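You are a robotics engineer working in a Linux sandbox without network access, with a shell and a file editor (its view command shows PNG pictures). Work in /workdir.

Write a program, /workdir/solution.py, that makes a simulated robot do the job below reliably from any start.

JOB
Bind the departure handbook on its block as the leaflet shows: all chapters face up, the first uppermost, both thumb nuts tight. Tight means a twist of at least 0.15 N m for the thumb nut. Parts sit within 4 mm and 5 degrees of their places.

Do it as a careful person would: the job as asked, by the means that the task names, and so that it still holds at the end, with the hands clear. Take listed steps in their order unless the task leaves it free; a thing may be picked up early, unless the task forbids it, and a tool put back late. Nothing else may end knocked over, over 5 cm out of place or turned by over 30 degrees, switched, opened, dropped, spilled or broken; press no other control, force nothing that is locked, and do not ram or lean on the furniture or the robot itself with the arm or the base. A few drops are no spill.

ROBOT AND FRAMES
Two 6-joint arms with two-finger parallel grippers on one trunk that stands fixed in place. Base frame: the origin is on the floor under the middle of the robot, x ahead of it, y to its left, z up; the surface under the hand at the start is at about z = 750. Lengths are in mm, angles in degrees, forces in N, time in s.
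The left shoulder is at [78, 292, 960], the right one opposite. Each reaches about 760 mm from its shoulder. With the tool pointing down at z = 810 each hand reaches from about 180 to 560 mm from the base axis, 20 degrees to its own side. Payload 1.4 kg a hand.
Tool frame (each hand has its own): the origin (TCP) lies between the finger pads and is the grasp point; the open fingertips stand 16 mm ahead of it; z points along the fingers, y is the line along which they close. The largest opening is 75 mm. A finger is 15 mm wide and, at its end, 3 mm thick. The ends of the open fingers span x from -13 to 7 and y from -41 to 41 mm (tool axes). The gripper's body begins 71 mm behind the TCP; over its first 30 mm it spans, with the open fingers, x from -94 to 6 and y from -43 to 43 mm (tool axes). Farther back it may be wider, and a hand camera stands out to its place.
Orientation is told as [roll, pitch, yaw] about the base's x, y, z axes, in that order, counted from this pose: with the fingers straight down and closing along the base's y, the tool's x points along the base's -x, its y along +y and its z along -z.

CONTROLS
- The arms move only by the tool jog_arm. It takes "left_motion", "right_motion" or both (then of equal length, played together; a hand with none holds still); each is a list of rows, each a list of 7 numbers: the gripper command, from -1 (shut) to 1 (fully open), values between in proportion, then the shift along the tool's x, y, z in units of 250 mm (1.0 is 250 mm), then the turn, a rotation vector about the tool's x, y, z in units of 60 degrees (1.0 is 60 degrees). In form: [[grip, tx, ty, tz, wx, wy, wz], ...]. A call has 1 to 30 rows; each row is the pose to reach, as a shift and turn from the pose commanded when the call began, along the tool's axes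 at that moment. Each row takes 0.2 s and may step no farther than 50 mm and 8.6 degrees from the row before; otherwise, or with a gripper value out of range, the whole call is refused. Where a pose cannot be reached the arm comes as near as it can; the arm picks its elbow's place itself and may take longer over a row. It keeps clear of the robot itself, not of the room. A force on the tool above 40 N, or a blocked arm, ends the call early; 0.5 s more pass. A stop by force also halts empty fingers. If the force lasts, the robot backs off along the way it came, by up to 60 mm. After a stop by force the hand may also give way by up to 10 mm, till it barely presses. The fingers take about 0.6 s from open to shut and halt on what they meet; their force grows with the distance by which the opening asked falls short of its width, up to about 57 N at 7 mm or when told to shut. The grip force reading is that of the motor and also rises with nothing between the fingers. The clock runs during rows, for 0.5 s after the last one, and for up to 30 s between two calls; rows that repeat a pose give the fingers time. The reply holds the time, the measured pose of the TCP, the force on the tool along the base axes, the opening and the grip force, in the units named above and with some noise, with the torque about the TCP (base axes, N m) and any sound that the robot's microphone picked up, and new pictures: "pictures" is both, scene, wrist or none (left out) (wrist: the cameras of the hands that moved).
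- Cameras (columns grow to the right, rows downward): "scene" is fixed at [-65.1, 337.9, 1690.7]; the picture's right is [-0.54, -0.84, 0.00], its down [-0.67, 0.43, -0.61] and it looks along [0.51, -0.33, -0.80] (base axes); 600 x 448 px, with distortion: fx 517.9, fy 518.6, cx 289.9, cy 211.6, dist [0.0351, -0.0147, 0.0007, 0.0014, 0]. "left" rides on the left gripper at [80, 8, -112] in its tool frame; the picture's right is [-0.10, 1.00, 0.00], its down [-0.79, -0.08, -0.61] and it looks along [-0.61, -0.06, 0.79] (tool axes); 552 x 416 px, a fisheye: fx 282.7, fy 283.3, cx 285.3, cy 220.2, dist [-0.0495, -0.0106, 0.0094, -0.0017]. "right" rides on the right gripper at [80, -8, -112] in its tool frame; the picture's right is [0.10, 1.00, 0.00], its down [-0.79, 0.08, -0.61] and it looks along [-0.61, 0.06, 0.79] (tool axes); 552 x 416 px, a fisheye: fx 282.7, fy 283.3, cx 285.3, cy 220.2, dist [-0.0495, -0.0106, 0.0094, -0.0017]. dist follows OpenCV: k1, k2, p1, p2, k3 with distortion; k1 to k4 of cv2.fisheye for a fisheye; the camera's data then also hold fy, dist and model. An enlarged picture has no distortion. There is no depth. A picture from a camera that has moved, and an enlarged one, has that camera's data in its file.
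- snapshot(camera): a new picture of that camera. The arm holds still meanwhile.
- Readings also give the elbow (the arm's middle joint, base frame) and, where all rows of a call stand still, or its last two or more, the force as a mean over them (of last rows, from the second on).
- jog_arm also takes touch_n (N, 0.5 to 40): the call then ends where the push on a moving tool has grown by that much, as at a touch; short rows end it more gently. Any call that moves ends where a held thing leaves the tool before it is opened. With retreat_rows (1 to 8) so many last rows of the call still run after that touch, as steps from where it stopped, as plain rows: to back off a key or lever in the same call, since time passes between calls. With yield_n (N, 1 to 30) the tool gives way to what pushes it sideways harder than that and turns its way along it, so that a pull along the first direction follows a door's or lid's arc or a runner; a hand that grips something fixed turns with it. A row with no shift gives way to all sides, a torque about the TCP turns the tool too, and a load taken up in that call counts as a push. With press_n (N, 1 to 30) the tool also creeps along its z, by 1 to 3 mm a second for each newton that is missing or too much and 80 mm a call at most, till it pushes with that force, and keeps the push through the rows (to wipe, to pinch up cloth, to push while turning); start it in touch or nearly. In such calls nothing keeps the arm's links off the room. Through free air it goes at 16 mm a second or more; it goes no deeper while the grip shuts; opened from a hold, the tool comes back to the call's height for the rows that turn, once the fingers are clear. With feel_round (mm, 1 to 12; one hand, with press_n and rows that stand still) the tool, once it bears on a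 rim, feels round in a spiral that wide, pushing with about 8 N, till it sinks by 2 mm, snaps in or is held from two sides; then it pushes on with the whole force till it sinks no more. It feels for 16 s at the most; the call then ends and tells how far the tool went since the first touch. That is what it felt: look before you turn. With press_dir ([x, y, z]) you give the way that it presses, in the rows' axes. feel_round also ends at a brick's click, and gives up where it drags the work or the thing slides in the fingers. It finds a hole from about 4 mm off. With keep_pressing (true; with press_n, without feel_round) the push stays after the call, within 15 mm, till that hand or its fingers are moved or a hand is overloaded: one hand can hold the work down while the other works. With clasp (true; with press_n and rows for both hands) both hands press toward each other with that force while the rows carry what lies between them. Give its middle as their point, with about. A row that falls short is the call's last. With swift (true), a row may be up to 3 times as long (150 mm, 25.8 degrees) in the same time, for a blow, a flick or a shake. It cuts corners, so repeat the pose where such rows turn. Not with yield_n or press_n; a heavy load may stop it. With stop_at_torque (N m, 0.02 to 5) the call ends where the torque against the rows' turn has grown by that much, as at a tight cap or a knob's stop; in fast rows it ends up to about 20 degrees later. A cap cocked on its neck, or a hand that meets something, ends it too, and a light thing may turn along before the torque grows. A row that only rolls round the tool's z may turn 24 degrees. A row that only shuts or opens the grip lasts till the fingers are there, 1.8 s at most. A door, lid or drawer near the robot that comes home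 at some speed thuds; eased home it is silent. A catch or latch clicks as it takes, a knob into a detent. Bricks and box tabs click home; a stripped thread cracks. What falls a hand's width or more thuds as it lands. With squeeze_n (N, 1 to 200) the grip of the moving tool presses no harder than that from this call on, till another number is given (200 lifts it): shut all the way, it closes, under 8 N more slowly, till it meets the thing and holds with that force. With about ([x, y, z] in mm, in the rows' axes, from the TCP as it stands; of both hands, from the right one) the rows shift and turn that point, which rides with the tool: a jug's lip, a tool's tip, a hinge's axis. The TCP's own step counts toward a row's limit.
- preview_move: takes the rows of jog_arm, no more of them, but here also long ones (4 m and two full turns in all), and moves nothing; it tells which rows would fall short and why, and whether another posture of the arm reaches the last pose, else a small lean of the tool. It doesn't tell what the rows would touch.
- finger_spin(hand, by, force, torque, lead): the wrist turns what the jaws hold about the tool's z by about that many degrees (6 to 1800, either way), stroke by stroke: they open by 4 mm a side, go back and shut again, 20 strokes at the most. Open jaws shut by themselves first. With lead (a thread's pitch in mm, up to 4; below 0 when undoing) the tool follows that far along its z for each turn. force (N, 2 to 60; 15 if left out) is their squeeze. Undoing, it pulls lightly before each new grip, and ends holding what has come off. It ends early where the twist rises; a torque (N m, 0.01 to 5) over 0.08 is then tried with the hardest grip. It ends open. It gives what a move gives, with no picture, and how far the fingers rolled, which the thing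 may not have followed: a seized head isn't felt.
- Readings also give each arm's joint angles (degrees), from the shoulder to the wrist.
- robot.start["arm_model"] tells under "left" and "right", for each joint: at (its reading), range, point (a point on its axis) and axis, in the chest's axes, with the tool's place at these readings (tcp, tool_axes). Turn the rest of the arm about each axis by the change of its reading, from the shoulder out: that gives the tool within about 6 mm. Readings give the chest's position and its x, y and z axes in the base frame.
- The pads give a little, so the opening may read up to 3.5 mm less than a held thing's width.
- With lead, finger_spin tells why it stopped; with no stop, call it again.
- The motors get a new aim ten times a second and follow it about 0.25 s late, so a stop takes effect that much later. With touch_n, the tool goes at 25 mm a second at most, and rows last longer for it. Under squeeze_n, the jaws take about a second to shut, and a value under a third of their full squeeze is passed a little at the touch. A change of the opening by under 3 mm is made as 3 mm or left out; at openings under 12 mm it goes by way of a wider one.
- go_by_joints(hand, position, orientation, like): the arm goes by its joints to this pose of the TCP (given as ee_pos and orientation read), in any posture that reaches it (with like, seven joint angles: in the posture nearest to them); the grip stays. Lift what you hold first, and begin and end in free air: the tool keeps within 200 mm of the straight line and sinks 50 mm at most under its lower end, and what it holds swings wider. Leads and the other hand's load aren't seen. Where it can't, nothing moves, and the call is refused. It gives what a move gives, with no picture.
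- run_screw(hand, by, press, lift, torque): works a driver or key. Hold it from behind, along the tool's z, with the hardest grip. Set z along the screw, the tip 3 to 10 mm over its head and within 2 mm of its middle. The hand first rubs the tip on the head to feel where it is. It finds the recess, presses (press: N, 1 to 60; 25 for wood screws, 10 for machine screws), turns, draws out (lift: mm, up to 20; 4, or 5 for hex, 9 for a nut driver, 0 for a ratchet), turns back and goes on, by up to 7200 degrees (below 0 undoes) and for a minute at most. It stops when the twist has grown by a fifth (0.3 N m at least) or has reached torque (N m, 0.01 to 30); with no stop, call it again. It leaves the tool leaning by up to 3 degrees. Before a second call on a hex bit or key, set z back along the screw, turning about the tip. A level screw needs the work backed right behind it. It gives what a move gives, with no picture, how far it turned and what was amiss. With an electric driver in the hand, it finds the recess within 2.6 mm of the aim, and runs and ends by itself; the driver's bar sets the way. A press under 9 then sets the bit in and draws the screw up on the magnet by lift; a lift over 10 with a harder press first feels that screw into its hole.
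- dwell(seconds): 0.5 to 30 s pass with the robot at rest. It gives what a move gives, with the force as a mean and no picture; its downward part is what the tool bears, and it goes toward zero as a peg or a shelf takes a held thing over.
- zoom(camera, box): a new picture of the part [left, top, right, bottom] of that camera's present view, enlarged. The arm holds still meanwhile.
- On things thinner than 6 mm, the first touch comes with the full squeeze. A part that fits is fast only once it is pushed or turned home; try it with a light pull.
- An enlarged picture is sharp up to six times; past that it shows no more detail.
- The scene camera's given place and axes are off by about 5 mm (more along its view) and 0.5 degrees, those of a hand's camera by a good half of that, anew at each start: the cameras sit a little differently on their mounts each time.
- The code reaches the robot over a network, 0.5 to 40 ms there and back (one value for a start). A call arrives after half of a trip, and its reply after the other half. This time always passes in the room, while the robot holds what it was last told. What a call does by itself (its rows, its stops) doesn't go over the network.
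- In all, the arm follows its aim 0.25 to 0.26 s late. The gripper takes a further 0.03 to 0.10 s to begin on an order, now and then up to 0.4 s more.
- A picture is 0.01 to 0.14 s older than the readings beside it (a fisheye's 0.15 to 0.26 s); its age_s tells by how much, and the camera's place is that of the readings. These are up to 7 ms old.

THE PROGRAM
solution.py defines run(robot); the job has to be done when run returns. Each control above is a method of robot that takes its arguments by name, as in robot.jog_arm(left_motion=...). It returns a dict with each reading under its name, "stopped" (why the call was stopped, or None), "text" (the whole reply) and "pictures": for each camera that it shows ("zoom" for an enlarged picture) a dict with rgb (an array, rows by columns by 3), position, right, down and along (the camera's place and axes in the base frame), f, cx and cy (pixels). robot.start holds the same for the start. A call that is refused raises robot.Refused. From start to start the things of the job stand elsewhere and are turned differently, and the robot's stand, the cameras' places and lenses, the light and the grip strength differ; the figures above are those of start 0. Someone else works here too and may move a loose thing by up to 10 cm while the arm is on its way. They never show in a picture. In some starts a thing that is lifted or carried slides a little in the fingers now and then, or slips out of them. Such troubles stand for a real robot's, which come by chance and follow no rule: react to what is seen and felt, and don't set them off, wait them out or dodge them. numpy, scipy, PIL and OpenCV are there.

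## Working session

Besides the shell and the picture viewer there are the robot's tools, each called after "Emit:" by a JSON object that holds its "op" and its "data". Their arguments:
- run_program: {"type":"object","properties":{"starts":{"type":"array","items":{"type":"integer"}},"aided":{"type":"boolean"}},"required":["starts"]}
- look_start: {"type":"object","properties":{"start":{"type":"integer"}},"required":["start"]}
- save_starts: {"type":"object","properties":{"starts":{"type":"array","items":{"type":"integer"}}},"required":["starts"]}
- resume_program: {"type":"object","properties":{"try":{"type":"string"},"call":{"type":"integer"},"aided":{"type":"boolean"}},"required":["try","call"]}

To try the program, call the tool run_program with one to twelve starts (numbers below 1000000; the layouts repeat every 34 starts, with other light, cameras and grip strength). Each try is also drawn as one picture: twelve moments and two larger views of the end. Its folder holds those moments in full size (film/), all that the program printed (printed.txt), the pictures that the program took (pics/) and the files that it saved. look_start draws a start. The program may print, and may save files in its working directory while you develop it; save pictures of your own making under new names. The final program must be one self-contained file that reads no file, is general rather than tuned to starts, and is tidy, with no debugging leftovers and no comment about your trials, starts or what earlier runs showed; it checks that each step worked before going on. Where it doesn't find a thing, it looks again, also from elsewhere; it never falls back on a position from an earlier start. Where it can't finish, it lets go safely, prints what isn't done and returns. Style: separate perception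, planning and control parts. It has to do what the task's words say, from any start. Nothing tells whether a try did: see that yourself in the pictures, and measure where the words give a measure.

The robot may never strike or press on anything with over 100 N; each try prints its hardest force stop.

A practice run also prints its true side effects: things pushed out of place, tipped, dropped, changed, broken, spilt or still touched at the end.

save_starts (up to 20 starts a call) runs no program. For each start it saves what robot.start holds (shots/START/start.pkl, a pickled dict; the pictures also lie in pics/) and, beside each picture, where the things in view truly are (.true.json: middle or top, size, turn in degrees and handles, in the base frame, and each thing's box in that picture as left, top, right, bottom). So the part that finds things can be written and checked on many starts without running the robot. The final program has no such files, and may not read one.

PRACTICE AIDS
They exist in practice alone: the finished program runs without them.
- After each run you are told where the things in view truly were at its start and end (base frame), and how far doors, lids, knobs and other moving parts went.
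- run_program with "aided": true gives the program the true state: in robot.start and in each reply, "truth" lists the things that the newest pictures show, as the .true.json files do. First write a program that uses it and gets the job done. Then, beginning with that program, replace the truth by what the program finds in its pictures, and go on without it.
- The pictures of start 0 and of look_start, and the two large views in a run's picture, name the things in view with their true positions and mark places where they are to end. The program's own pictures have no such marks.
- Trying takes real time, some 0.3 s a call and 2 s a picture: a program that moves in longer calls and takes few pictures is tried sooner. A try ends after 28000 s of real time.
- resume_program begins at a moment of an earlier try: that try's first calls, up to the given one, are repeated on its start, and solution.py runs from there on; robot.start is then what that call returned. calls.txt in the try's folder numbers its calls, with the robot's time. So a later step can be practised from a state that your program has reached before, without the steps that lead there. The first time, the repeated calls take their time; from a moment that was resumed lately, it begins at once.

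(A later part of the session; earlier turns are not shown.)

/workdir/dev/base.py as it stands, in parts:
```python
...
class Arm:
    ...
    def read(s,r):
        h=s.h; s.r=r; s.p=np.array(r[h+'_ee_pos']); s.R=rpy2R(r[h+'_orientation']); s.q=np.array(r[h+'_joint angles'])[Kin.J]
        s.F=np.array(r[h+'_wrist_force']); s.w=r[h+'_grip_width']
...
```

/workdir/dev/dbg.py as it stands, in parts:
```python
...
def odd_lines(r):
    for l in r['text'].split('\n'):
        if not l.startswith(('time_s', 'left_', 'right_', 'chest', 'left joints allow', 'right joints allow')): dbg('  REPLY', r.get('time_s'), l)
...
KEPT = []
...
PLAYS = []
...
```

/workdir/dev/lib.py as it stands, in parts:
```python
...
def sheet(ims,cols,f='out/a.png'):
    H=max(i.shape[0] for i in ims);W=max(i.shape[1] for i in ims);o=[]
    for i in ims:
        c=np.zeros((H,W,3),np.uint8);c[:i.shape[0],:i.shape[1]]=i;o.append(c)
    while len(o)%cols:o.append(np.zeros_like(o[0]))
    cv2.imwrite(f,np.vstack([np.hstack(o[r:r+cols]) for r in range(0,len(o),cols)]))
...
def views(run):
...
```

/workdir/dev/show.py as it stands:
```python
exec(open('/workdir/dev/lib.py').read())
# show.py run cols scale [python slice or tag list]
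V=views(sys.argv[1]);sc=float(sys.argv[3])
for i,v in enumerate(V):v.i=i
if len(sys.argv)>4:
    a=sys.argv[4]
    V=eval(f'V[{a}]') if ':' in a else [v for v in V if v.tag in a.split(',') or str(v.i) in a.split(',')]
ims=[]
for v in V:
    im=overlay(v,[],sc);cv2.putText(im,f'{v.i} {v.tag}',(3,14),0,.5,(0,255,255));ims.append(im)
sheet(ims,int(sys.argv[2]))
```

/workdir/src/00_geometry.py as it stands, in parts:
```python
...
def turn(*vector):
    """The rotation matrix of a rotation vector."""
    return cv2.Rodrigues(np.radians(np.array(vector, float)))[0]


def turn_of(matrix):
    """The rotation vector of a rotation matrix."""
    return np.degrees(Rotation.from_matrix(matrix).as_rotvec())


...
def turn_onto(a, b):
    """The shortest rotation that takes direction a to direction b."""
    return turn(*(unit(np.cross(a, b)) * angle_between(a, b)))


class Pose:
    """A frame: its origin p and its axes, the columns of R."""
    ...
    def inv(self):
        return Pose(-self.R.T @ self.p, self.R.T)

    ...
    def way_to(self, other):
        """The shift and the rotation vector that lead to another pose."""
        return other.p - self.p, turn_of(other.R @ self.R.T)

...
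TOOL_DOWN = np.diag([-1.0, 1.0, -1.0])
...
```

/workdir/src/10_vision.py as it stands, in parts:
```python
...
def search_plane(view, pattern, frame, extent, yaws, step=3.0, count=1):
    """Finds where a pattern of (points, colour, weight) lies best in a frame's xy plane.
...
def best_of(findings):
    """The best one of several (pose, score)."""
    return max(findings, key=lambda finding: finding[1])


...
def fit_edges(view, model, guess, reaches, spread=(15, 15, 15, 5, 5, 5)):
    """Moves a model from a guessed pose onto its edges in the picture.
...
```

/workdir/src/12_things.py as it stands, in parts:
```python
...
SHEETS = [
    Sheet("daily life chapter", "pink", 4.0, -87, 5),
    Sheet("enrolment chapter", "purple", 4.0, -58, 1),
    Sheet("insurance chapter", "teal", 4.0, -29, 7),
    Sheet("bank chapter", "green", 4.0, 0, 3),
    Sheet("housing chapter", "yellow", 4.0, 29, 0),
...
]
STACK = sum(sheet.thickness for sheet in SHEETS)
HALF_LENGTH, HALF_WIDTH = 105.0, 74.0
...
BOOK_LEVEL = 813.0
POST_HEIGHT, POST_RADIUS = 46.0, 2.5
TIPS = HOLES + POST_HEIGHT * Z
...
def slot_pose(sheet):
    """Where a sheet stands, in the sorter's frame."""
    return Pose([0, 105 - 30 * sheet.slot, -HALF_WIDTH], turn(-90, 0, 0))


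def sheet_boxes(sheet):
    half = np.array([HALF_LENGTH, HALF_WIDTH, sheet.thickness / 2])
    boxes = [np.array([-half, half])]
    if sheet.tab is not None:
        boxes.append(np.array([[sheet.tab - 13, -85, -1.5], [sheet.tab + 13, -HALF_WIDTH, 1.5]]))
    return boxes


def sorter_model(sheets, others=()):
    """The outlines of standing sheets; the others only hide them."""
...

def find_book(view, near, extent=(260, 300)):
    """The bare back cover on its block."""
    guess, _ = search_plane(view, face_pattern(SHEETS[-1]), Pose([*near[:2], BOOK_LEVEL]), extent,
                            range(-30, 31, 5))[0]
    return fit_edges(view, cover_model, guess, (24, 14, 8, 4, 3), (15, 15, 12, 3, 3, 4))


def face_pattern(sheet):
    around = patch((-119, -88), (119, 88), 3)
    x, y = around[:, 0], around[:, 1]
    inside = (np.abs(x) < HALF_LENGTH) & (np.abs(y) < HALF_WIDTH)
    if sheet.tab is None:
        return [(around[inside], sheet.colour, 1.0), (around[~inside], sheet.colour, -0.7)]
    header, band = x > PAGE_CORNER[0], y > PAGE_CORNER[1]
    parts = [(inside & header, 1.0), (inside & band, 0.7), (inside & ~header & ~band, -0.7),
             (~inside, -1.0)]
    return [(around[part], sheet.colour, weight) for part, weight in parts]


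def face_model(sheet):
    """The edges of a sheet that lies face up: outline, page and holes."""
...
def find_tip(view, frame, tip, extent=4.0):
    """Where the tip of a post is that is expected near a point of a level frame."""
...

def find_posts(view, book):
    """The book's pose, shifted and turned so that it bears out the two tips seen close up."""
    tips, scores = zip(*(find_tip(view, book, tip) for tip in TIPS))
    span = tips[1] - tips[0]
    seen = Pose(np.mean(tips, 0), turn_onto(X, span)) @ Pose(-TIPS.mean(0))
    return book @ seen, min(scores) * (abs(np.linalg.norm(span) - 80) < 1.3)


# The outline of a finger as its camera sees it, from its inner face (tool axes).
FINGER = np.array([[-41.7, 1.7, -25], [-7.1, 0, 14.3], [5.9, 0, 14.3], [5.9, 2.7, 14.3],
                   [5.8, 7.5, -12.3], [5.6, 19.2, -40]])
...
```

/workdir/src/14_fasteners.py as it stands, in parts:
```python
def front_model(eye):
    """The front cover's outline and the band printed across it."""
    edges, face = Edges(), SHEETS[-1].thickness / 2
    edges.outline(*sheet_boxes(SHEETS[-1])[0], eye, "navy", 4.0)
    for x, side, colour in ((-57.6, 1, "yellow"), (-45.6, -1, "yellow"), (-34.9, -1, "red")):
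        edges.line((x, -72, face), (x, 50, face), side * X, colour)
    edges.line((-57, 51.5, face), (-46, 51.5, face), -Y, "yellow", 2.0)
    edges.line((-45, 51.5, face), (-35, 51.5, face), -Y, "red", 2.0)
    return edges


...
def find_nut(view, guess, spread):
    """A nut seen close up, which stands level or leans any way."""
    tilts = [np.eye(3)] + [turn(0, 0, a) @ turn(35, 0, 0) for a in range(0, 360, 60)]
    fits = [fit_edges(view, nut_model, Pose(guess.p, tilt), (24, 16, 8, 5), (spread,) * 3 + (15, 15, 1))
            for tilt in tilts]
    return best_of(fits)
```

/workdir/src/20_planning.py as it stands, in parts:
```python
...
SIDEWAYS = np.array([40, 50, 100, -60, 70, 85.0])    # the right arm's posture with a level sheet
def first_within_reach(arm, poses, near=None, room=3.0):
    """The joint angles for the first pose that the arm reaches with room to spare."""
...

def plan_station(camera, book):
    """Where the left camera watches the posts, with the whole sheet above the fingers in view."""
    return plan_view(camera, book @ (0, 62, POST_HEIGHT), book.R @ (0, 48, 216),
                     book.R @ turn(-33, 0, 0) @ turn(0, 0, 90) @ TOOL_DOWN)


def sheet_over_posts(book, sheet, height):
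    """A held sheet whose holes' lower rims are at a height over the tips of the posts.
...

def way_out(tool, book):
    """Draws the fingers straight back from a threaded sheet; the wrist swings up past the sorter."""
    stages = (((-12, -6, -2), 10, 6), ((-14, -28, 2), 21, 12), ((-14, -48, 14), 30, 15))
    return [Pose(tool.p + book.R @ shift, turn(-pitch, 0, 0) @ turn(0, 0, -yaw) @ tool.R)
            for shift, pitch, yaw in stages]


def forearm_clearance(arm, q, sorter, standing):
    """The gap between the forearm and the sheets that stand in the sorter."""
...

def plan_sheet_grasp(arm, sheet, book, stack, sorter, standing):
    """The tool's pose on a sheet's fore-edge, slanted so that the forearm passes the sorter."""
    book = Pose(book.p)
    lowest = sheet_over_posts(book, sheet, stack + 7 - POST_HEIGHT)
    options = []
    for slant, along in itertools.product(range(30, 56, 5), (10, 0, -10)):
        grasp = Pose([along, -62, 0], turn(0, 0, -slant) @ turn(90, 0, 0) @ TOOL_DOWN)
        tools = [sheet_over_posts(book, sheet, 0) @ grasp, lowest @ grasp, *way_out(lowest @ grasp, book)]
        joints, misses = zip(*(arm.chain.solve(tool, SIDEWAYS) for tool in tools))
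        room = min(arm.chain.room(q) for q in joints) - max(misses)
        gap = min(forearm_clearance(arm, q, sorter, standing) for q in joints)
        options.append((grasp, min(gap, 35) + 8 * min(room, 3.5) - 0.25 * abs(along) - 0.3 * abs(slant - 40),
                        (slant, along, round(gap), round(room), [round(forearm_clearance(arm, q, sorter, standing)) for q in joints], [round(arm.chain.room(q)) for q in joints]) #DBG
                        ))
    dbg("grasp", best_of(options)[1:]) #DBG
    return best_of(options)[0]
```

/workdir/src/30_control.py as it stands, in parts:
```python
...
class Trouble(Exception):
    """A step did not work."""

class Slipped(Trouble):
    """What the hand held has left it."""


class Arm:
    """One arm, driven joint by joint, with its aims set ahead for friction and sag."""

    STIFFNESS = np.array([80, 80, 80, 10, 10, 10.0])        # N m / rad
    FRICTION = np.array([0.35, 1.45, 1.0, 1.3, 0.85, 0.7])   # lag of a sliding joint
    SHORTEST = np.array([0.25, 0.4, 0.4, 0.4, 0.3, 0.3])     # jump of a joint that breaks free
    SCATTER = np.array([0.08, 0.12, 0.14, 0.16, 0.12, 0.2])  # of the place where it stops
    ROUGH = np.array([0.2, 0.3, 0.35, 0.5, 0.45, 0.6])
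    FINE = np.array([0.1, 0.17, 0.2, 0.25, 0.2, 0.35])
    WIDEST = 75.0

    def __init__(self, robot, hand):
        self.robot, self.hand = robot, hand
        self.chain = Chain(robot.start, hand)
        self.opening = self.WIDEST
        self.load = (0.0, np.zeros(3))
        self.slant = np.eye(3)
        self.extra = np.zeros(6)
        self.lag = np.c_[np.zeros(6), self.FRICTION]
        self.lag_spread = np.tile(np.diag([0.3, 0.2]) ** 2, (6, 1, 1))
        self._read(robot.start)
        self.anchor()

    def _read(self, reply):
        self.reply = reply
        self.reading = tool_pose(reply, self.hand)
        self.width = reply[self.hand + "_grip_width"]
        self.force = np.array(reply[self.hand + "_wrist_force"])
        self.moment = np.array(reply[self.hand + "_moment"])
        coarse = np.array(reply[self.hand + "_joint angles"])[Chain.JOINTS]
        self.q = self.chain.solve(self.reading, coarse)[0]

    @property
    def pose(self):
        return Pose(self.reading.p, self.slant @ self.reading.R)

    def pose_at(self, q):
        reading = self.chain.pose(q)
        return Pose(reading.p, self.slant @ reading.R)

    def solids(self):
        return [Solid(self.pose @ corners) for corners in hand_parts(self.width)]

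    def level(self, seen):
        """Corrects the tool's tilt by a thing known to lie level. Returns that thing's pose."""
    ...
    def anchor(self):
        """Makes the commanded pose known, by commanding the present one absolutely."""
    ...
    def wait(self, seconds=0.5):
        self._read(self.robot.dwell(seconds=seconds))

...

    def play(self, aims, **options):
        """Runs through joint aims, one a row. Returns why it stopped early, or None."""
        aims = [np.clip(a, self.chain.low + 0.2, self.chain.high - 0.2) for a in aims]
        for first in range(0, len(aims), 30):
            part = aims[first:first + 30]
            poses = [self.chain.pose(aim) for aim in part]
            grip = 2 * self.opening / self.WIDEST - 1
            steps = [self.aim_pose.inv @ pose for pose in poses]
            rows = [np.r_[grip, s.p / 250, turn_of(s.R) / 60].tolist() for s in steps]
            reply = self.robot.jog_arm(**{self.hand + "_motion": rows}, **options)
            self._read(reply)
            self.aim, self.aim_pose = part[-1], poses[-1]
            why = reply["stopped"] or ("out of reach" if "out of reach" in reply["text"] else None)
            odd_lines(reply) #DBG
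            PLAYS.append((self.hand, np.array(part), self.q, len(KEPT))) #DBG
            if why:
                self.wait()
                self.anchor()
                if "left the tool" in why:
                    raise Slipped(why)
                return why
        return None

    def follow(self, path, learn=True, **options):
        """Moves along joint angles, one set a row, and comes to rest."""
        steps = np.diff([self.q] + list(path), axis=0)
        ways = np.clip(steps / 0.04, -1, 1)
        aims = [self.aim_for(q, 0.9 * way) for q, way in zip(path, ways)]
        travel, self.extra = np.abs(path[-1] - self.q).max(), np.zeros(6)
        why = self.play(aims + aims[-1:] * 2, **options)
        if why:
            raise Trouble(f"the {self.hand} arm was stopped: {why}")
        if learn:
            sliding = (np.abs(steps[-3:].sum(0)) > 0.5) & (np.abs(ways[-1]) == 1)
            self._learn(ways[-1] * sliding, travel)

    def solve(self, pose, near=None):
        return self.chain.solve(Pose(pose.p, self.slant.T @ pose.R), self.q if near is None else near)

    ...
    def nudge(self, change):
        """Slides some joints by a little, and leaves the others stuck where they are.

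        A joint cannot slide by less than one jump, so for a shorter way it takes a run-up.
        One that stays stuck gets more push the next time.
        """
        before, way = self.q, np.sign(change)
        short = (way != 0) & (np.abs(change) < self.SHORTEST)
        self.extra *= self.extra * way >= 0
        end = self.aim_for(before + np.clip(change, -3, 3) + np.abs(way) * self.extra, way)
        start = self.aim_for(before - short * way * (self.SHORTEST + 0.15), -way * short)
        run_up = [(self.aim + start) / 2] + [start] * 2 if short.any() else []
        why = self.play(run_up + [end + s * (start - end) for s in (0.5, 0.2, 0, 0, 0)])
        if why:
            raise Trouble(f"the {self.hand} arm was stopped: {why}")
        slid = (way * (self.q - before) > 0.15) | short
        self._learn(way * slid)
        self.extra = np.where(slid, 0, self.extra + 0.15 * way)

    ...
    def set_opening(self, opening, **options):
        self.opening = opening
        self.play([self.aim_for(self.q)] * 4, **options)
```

```bash
cd /workdir && cp -r src src_ctx3 && python3 - <<'EOF'
def sub(p, a, b, n=1):
    s=open(p).read(); assert a in s, (p, a); open(p,'w').write(s.replace(a,b,n))
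def between(p, a, b, new):
    s=open(p).read(); i=s.index(a); j=s.index(b,i) if b else len(s); open(p,'w').write(s[:i]+new+s[j:])

# ---- things
p='src/12_things.py'
sub(p,'STACK = sum(','FRONT = SHEETS[-1]\nSTACK = sum(')
sub(p,'def sheet_boxes(sheet):','''def place_of(sheet):
    """Where a sheet belongs, in the book's frame."""
    below = sum(other.thickness for other in SHEETS[:SHEETS.index(sheet)])
    return Pose((below + sheet.thickness / 2) * Z)


def sheet_boxes(sheet):''')
between(p,'def find_book(','def face_pattern','''def find_book(view, top, near, extent=(260, 300)):
    """The book on its block, by the sheet on top or, where there is none, by the back cover."""
    model, place = (face_model(top), place_of(top)) if top else (cover_model, Pose())
    frame = Pose([*near[:2], BOOK_LEVEL]) @ place
    guess, _ = search_plane(view, face_pattern(top or FRONT), frame, extent, range(-40, 41, 5))[0]
    seen, support = fit_edges(view, model, guess, (24, 14, 8, 4, 3), (15, 15, 12, 3, 3, 4))
    return seen @ place.inv, support


''')
between(p,'def find_posts(','# The outline of a finger','''def find_posts(view, book):
    """The book's pose as the two tips seen close up bear it out; their span gives the distance."""
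    tips, scores = zip(*(find_tip(view, book, tip) for tip in TIPS))
    span, eye = tips[1] - tips[0], book.inv @ view.pose.p
    scale = np.ptp(TIPS[:, 0]) / np.linalg.norm(span)
    seen = Pose(eye + scale * (np.mean(tips, 0) - eye), turn_onto(X, span)) @ Pose(-TIPS.mean(0))
    return book @ seen, min(scores) * (abs(scale - 1) < 0.035)


''')
s=open('src/14_fasteners.py').read().replace('SHEETS[-1]','FRONT');open('src/14_fasteners.py','w').write(s)
sub('src/14_fasteners.py','(24, 16, 8, 5), (spread,) * 3','(36, 24, 14, 8, 5), (spread,) * 3')

# ---- control
p='src/30_control.py'
between(p,'    def play(self','    def follow(','''    def _rows(self, aims, swift):
        """The aims within the joints' ranges, with more put in where a row would be too long."""
        rows = [self.aim]
        for aim in np.clip(aims, self.chain.low + 0.2, self.chain.high - 0.2):
            way = np.linalg.norm(self.chain.pose(rows[-1]).way_to(self.chain.pose(aim)), axis=1)
            parts = int((way / self.LONGEST_ROW / (3 if swift else 1)).max()) + 1
            rows.extend(np.linspace(rows[-1], aim, parts + 1)[1:])
        return rows[1:]

    def play(self, aims, **options):
        """Runs through joint aims, one a row."""
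        aims = self._rows(aims, options.get("swift"))
        for first in range(0, len(aims), 30):
            part = aims[first:first + 30]
            poses = [self.chain.pose(aim) for aim in part]
            grip = 2 * self.opening / self.WIDEST - 1
            steps = [self.aim_pose.inv @ pose for pose in poses]
            rows = [np.r_[grip, s.p / 250, turn_of(s.R) / 60].tolist() for s in steps]
            try:
                self._read(self.robot.jog_arm(**{self.hand + "_motion": rows}, **options))
                why = self.reply["stopped"] or "out of reach" * ("out of reach" in self.reply["text"])
            except self.robot.Refused as refusal:
                why = str(refusal)
            self.aim, self.aim_pose = part[-1], poses[-1]
            odd_lines(self.reply) #DBG
            PLAYS.append((self.hand, np.array(part), self.q, len(KEPT))) #DBG
            if why:
                self.wait()
                self.load = self.load if self.holding else self.NO_LOAD
                self.anchor()
                raise Trouble(f"the {self.hand} arm was stopped: {why}")

''')
sub(p,'''        why = self.play(aims + aims[-1:] * 2, **options)
        if why:
            raise Trouble(f"the {self.hand} arm was stopped: {why}")
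''','''        self.play(aims + aims[-1:] * 2, **options)
''')
sub(p,'''        why = self.play(run_up + [end + s * (start - end) for s in (0.5, 0.2, 0, 0, 0)])
        if why:
            raise Trouble(f"the {self.hand} arm was stopped: {why}")
''','''        self.play(run_up + [end + s * (start - end) for s in (0.5, 0.2, 0, 0, 0)])
''')
sub(p,'''class Slipped(Trouble):
    """What the hand held has left it."""


''','')
sub(p,'    WIDEST = 75.0\n','    LONGEST_ROW = np.array([48.0, 8.3])\n    WIDEST = 75.0\n    NO_LOAD = (0.0, np.zeros(3))\n')
sub(p,'self.load = (0.0, np.zeros(3))','self.load = self.NO_LOAD')
sub(p,'    def pose_at(self, q):','''    @property
    def holding(self):
        return self.opening == 0 and self.width > 1.5

    def pose_at(self, q):''')
sub(p,'''        self.opening = opening
        self.play(''','''        self.opening, self.load = opening, self.NO_LOAD
        self.play(''')

# ---- planning
p='src/20_planning.py'
between(p,'def plan_sheet_grasp',None,'''def plan_sheet_grasp(arm, sheet, book, sorter, standing):
    """The tool's pose on a sheet's fore-edge, slanted so that the forearm passes the sorter."""
    book = Pose(book.p)
    highest, lowest = (sheet_over_posts(book, sheet, height) for height in (0, release_height(sheet)))
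    options = []
    for slant, along in itertools.product(range(30, 56, 5), (10, 0, -10)):
        grasp = Pose([along, -62, 0], turn(0, 0, -slant) @ turn(90, 0, 0) @ TOOL_DOWN)
        tools = [highest @ grasp, lowest @ grasp, *way_out(lowest @ grasp, book)]
        joints, misses = zip(*(arm.chain.solve(tool, SIDEWAYS) for tool in tools))
        room = min(arm.chain.room(q) for q in joints) - max(misses)
        gap = min(forearm_clearance(arm, q, sorter, standing) for q in joints)
        score = min(gap, 35) + 8 * min(room, 3.5) - 0.25 * abs(along) - 0.3 * abs(slant - 40)
        options.append((grasp, score))
    return best_of(options)[0]


''')
sub(p,'def way_out(','''def release_height(sheet):
    return place_of(sheet).p[2] + 5 - POST_HEIGHT


def way_out(''')
sub(p,'def plan_station(','''def plan_rest(arm):
    """High up in front of its shoulder, clear of the work and of the other arm."""
    return first_within_reach(arm, [Pose([280, 1.4 * arm.chain.points[0][1], 1020], TOOL_DOWN)],
                              arm.chain.home, 0)


def plan_station(''')
EOF
cat > dev/ed.py <<'EOF'
def sub(p, a, b, n=1):
    s=open(p).read(); assert a in s, (p, a); open(p,'w').write(s.replace(a,b,n))
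def between(p, a, b, new):
    s=open(p).read(); i=s.index(a); j=s.index(b,i) if b else len(s); open(p,'w').write(s[:i]+new+s[j:])
EOF
cat > dev/t11.py <<'EOF'
exec(open('/workdir/dev/lib.py').read())
for run in sys.argv[1:]:
    print(run);V=views(run)
    for i,v in enumerate(V):
        if v.tag in('rlook','rpre') and 'k' in v.n:
            k=v.n['k'];S=v.n['S'];m=sorter_model([SHEETS[k]],SHEETS[k+1:]);out=[]
            for d in ([0,0,0],[12,5,0],[-12,-5,0]):
                P,q=fit_edges(v,m,S@Pose(d),(24,16,10,6,3),(12,4,1,.3,.3,1));out+=[(S.inv@P@slot_pose(SHEETS[k]))@(0,-74,0)-slot_pose(SHEETS[k])@(0,-74,0),round(q,2)]
            print(v.tag,k,*out)
EOF
python3 dev/t11.py 013_start3; python3 dev/show.py 013_start3 4 0.75 rlook,rpre
```

```text
013_start3
rlook 0 [-0.39 -0.25  0.06] 0.98 [-0.04 -0.24  0.04] 0.97 [-5.62 -0.3   0.11] 0.96
rpre 0 [ 0.51 -0.13  0.25] 0.92 [ 0.53 -0.11  0.15] 0.92 [-0.36 -0.15  0.31] 0.89
rlook 1 [1.12 0.17 0.06] 0.95 [1.55 0.18 0.04] 0.95 [-0.22  0.14  0.  ] 0.91
rpre 1 [ 0.73 -0.13  0.07] 0.81 [ 5.96  0.17 -0.47] 0.83 [-6.91  0.15  0.21] 0.77
rlook 2 [-0.88 -0.34 -0.67] 0.89 [ 0.91 -0.28 -0.84] 0.92 [-2.47 -0.39 -0.53] 0.92
rpre 2 [ 1.05  0.13 -0.62] 0.81 [ 9.32  0.19 -0.79] 0.8 [ 0.32  0.1  -0.31] 0.78
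rlook 3 [ 1.26 -0.11  0.16] 0.89 [ 1.67 -0.1   0.04] 0.9 [-1.89 -0.15 -0.02] 0.88
rpre 3 [ 4.44 -0.15  0.  ] 0.74 [ 8.61 -0.1  -0.3 ] 0.76 [-8.24 -0.13  0.03] 0.67
rlook 4 [0.02 0.11 0.02] 0.9 [1.98 0.12 0.32] 0.91 [-1.23  0.1  -0.15] 0.87
rpre 4 [ 2.96  0.06 -0.01] 0.87 [ 3.77  0.09 -0.27] 0.88 [1.64 0.01 0.31] 0.87
rlook 5 [ 0.14 -0.24 -0.26] 0.7 [ 1.28 -0.22 -0.32] 0.68 [-1.32 -0.26 -0.19] 0.69
rpre 5 [ 7.08  0.   -0.23] 0.86 [ 8.65  0.06 -0.53] 0.86 [-14.16  -0.03   0.03] 0.83
rlook 6 [4.88 0.05 0.04] 0.72 [7.78 0.06 0.02] 0.76 [2.23 0.01 0.05] 0.74
rpre 6 [ 0.38  0.02 -0.  ] 0.96 [ 1.67  0.08 -0.28] 0.95 [-17.08  -0.05  -0.08] 0.91
rlook 7 [ 0.18 -0.   -0.06] 0.62 [ 6.63  0.05 -0.11] 0.71 [-4.07 -0.05 -0.  ] 0.61
rpre 7 [ 0.3   0.   -0.05] 0.98 [ 2.8   0.03 -0.28] 0.95 [-7.68 -0.05  0.16] 0.95
```

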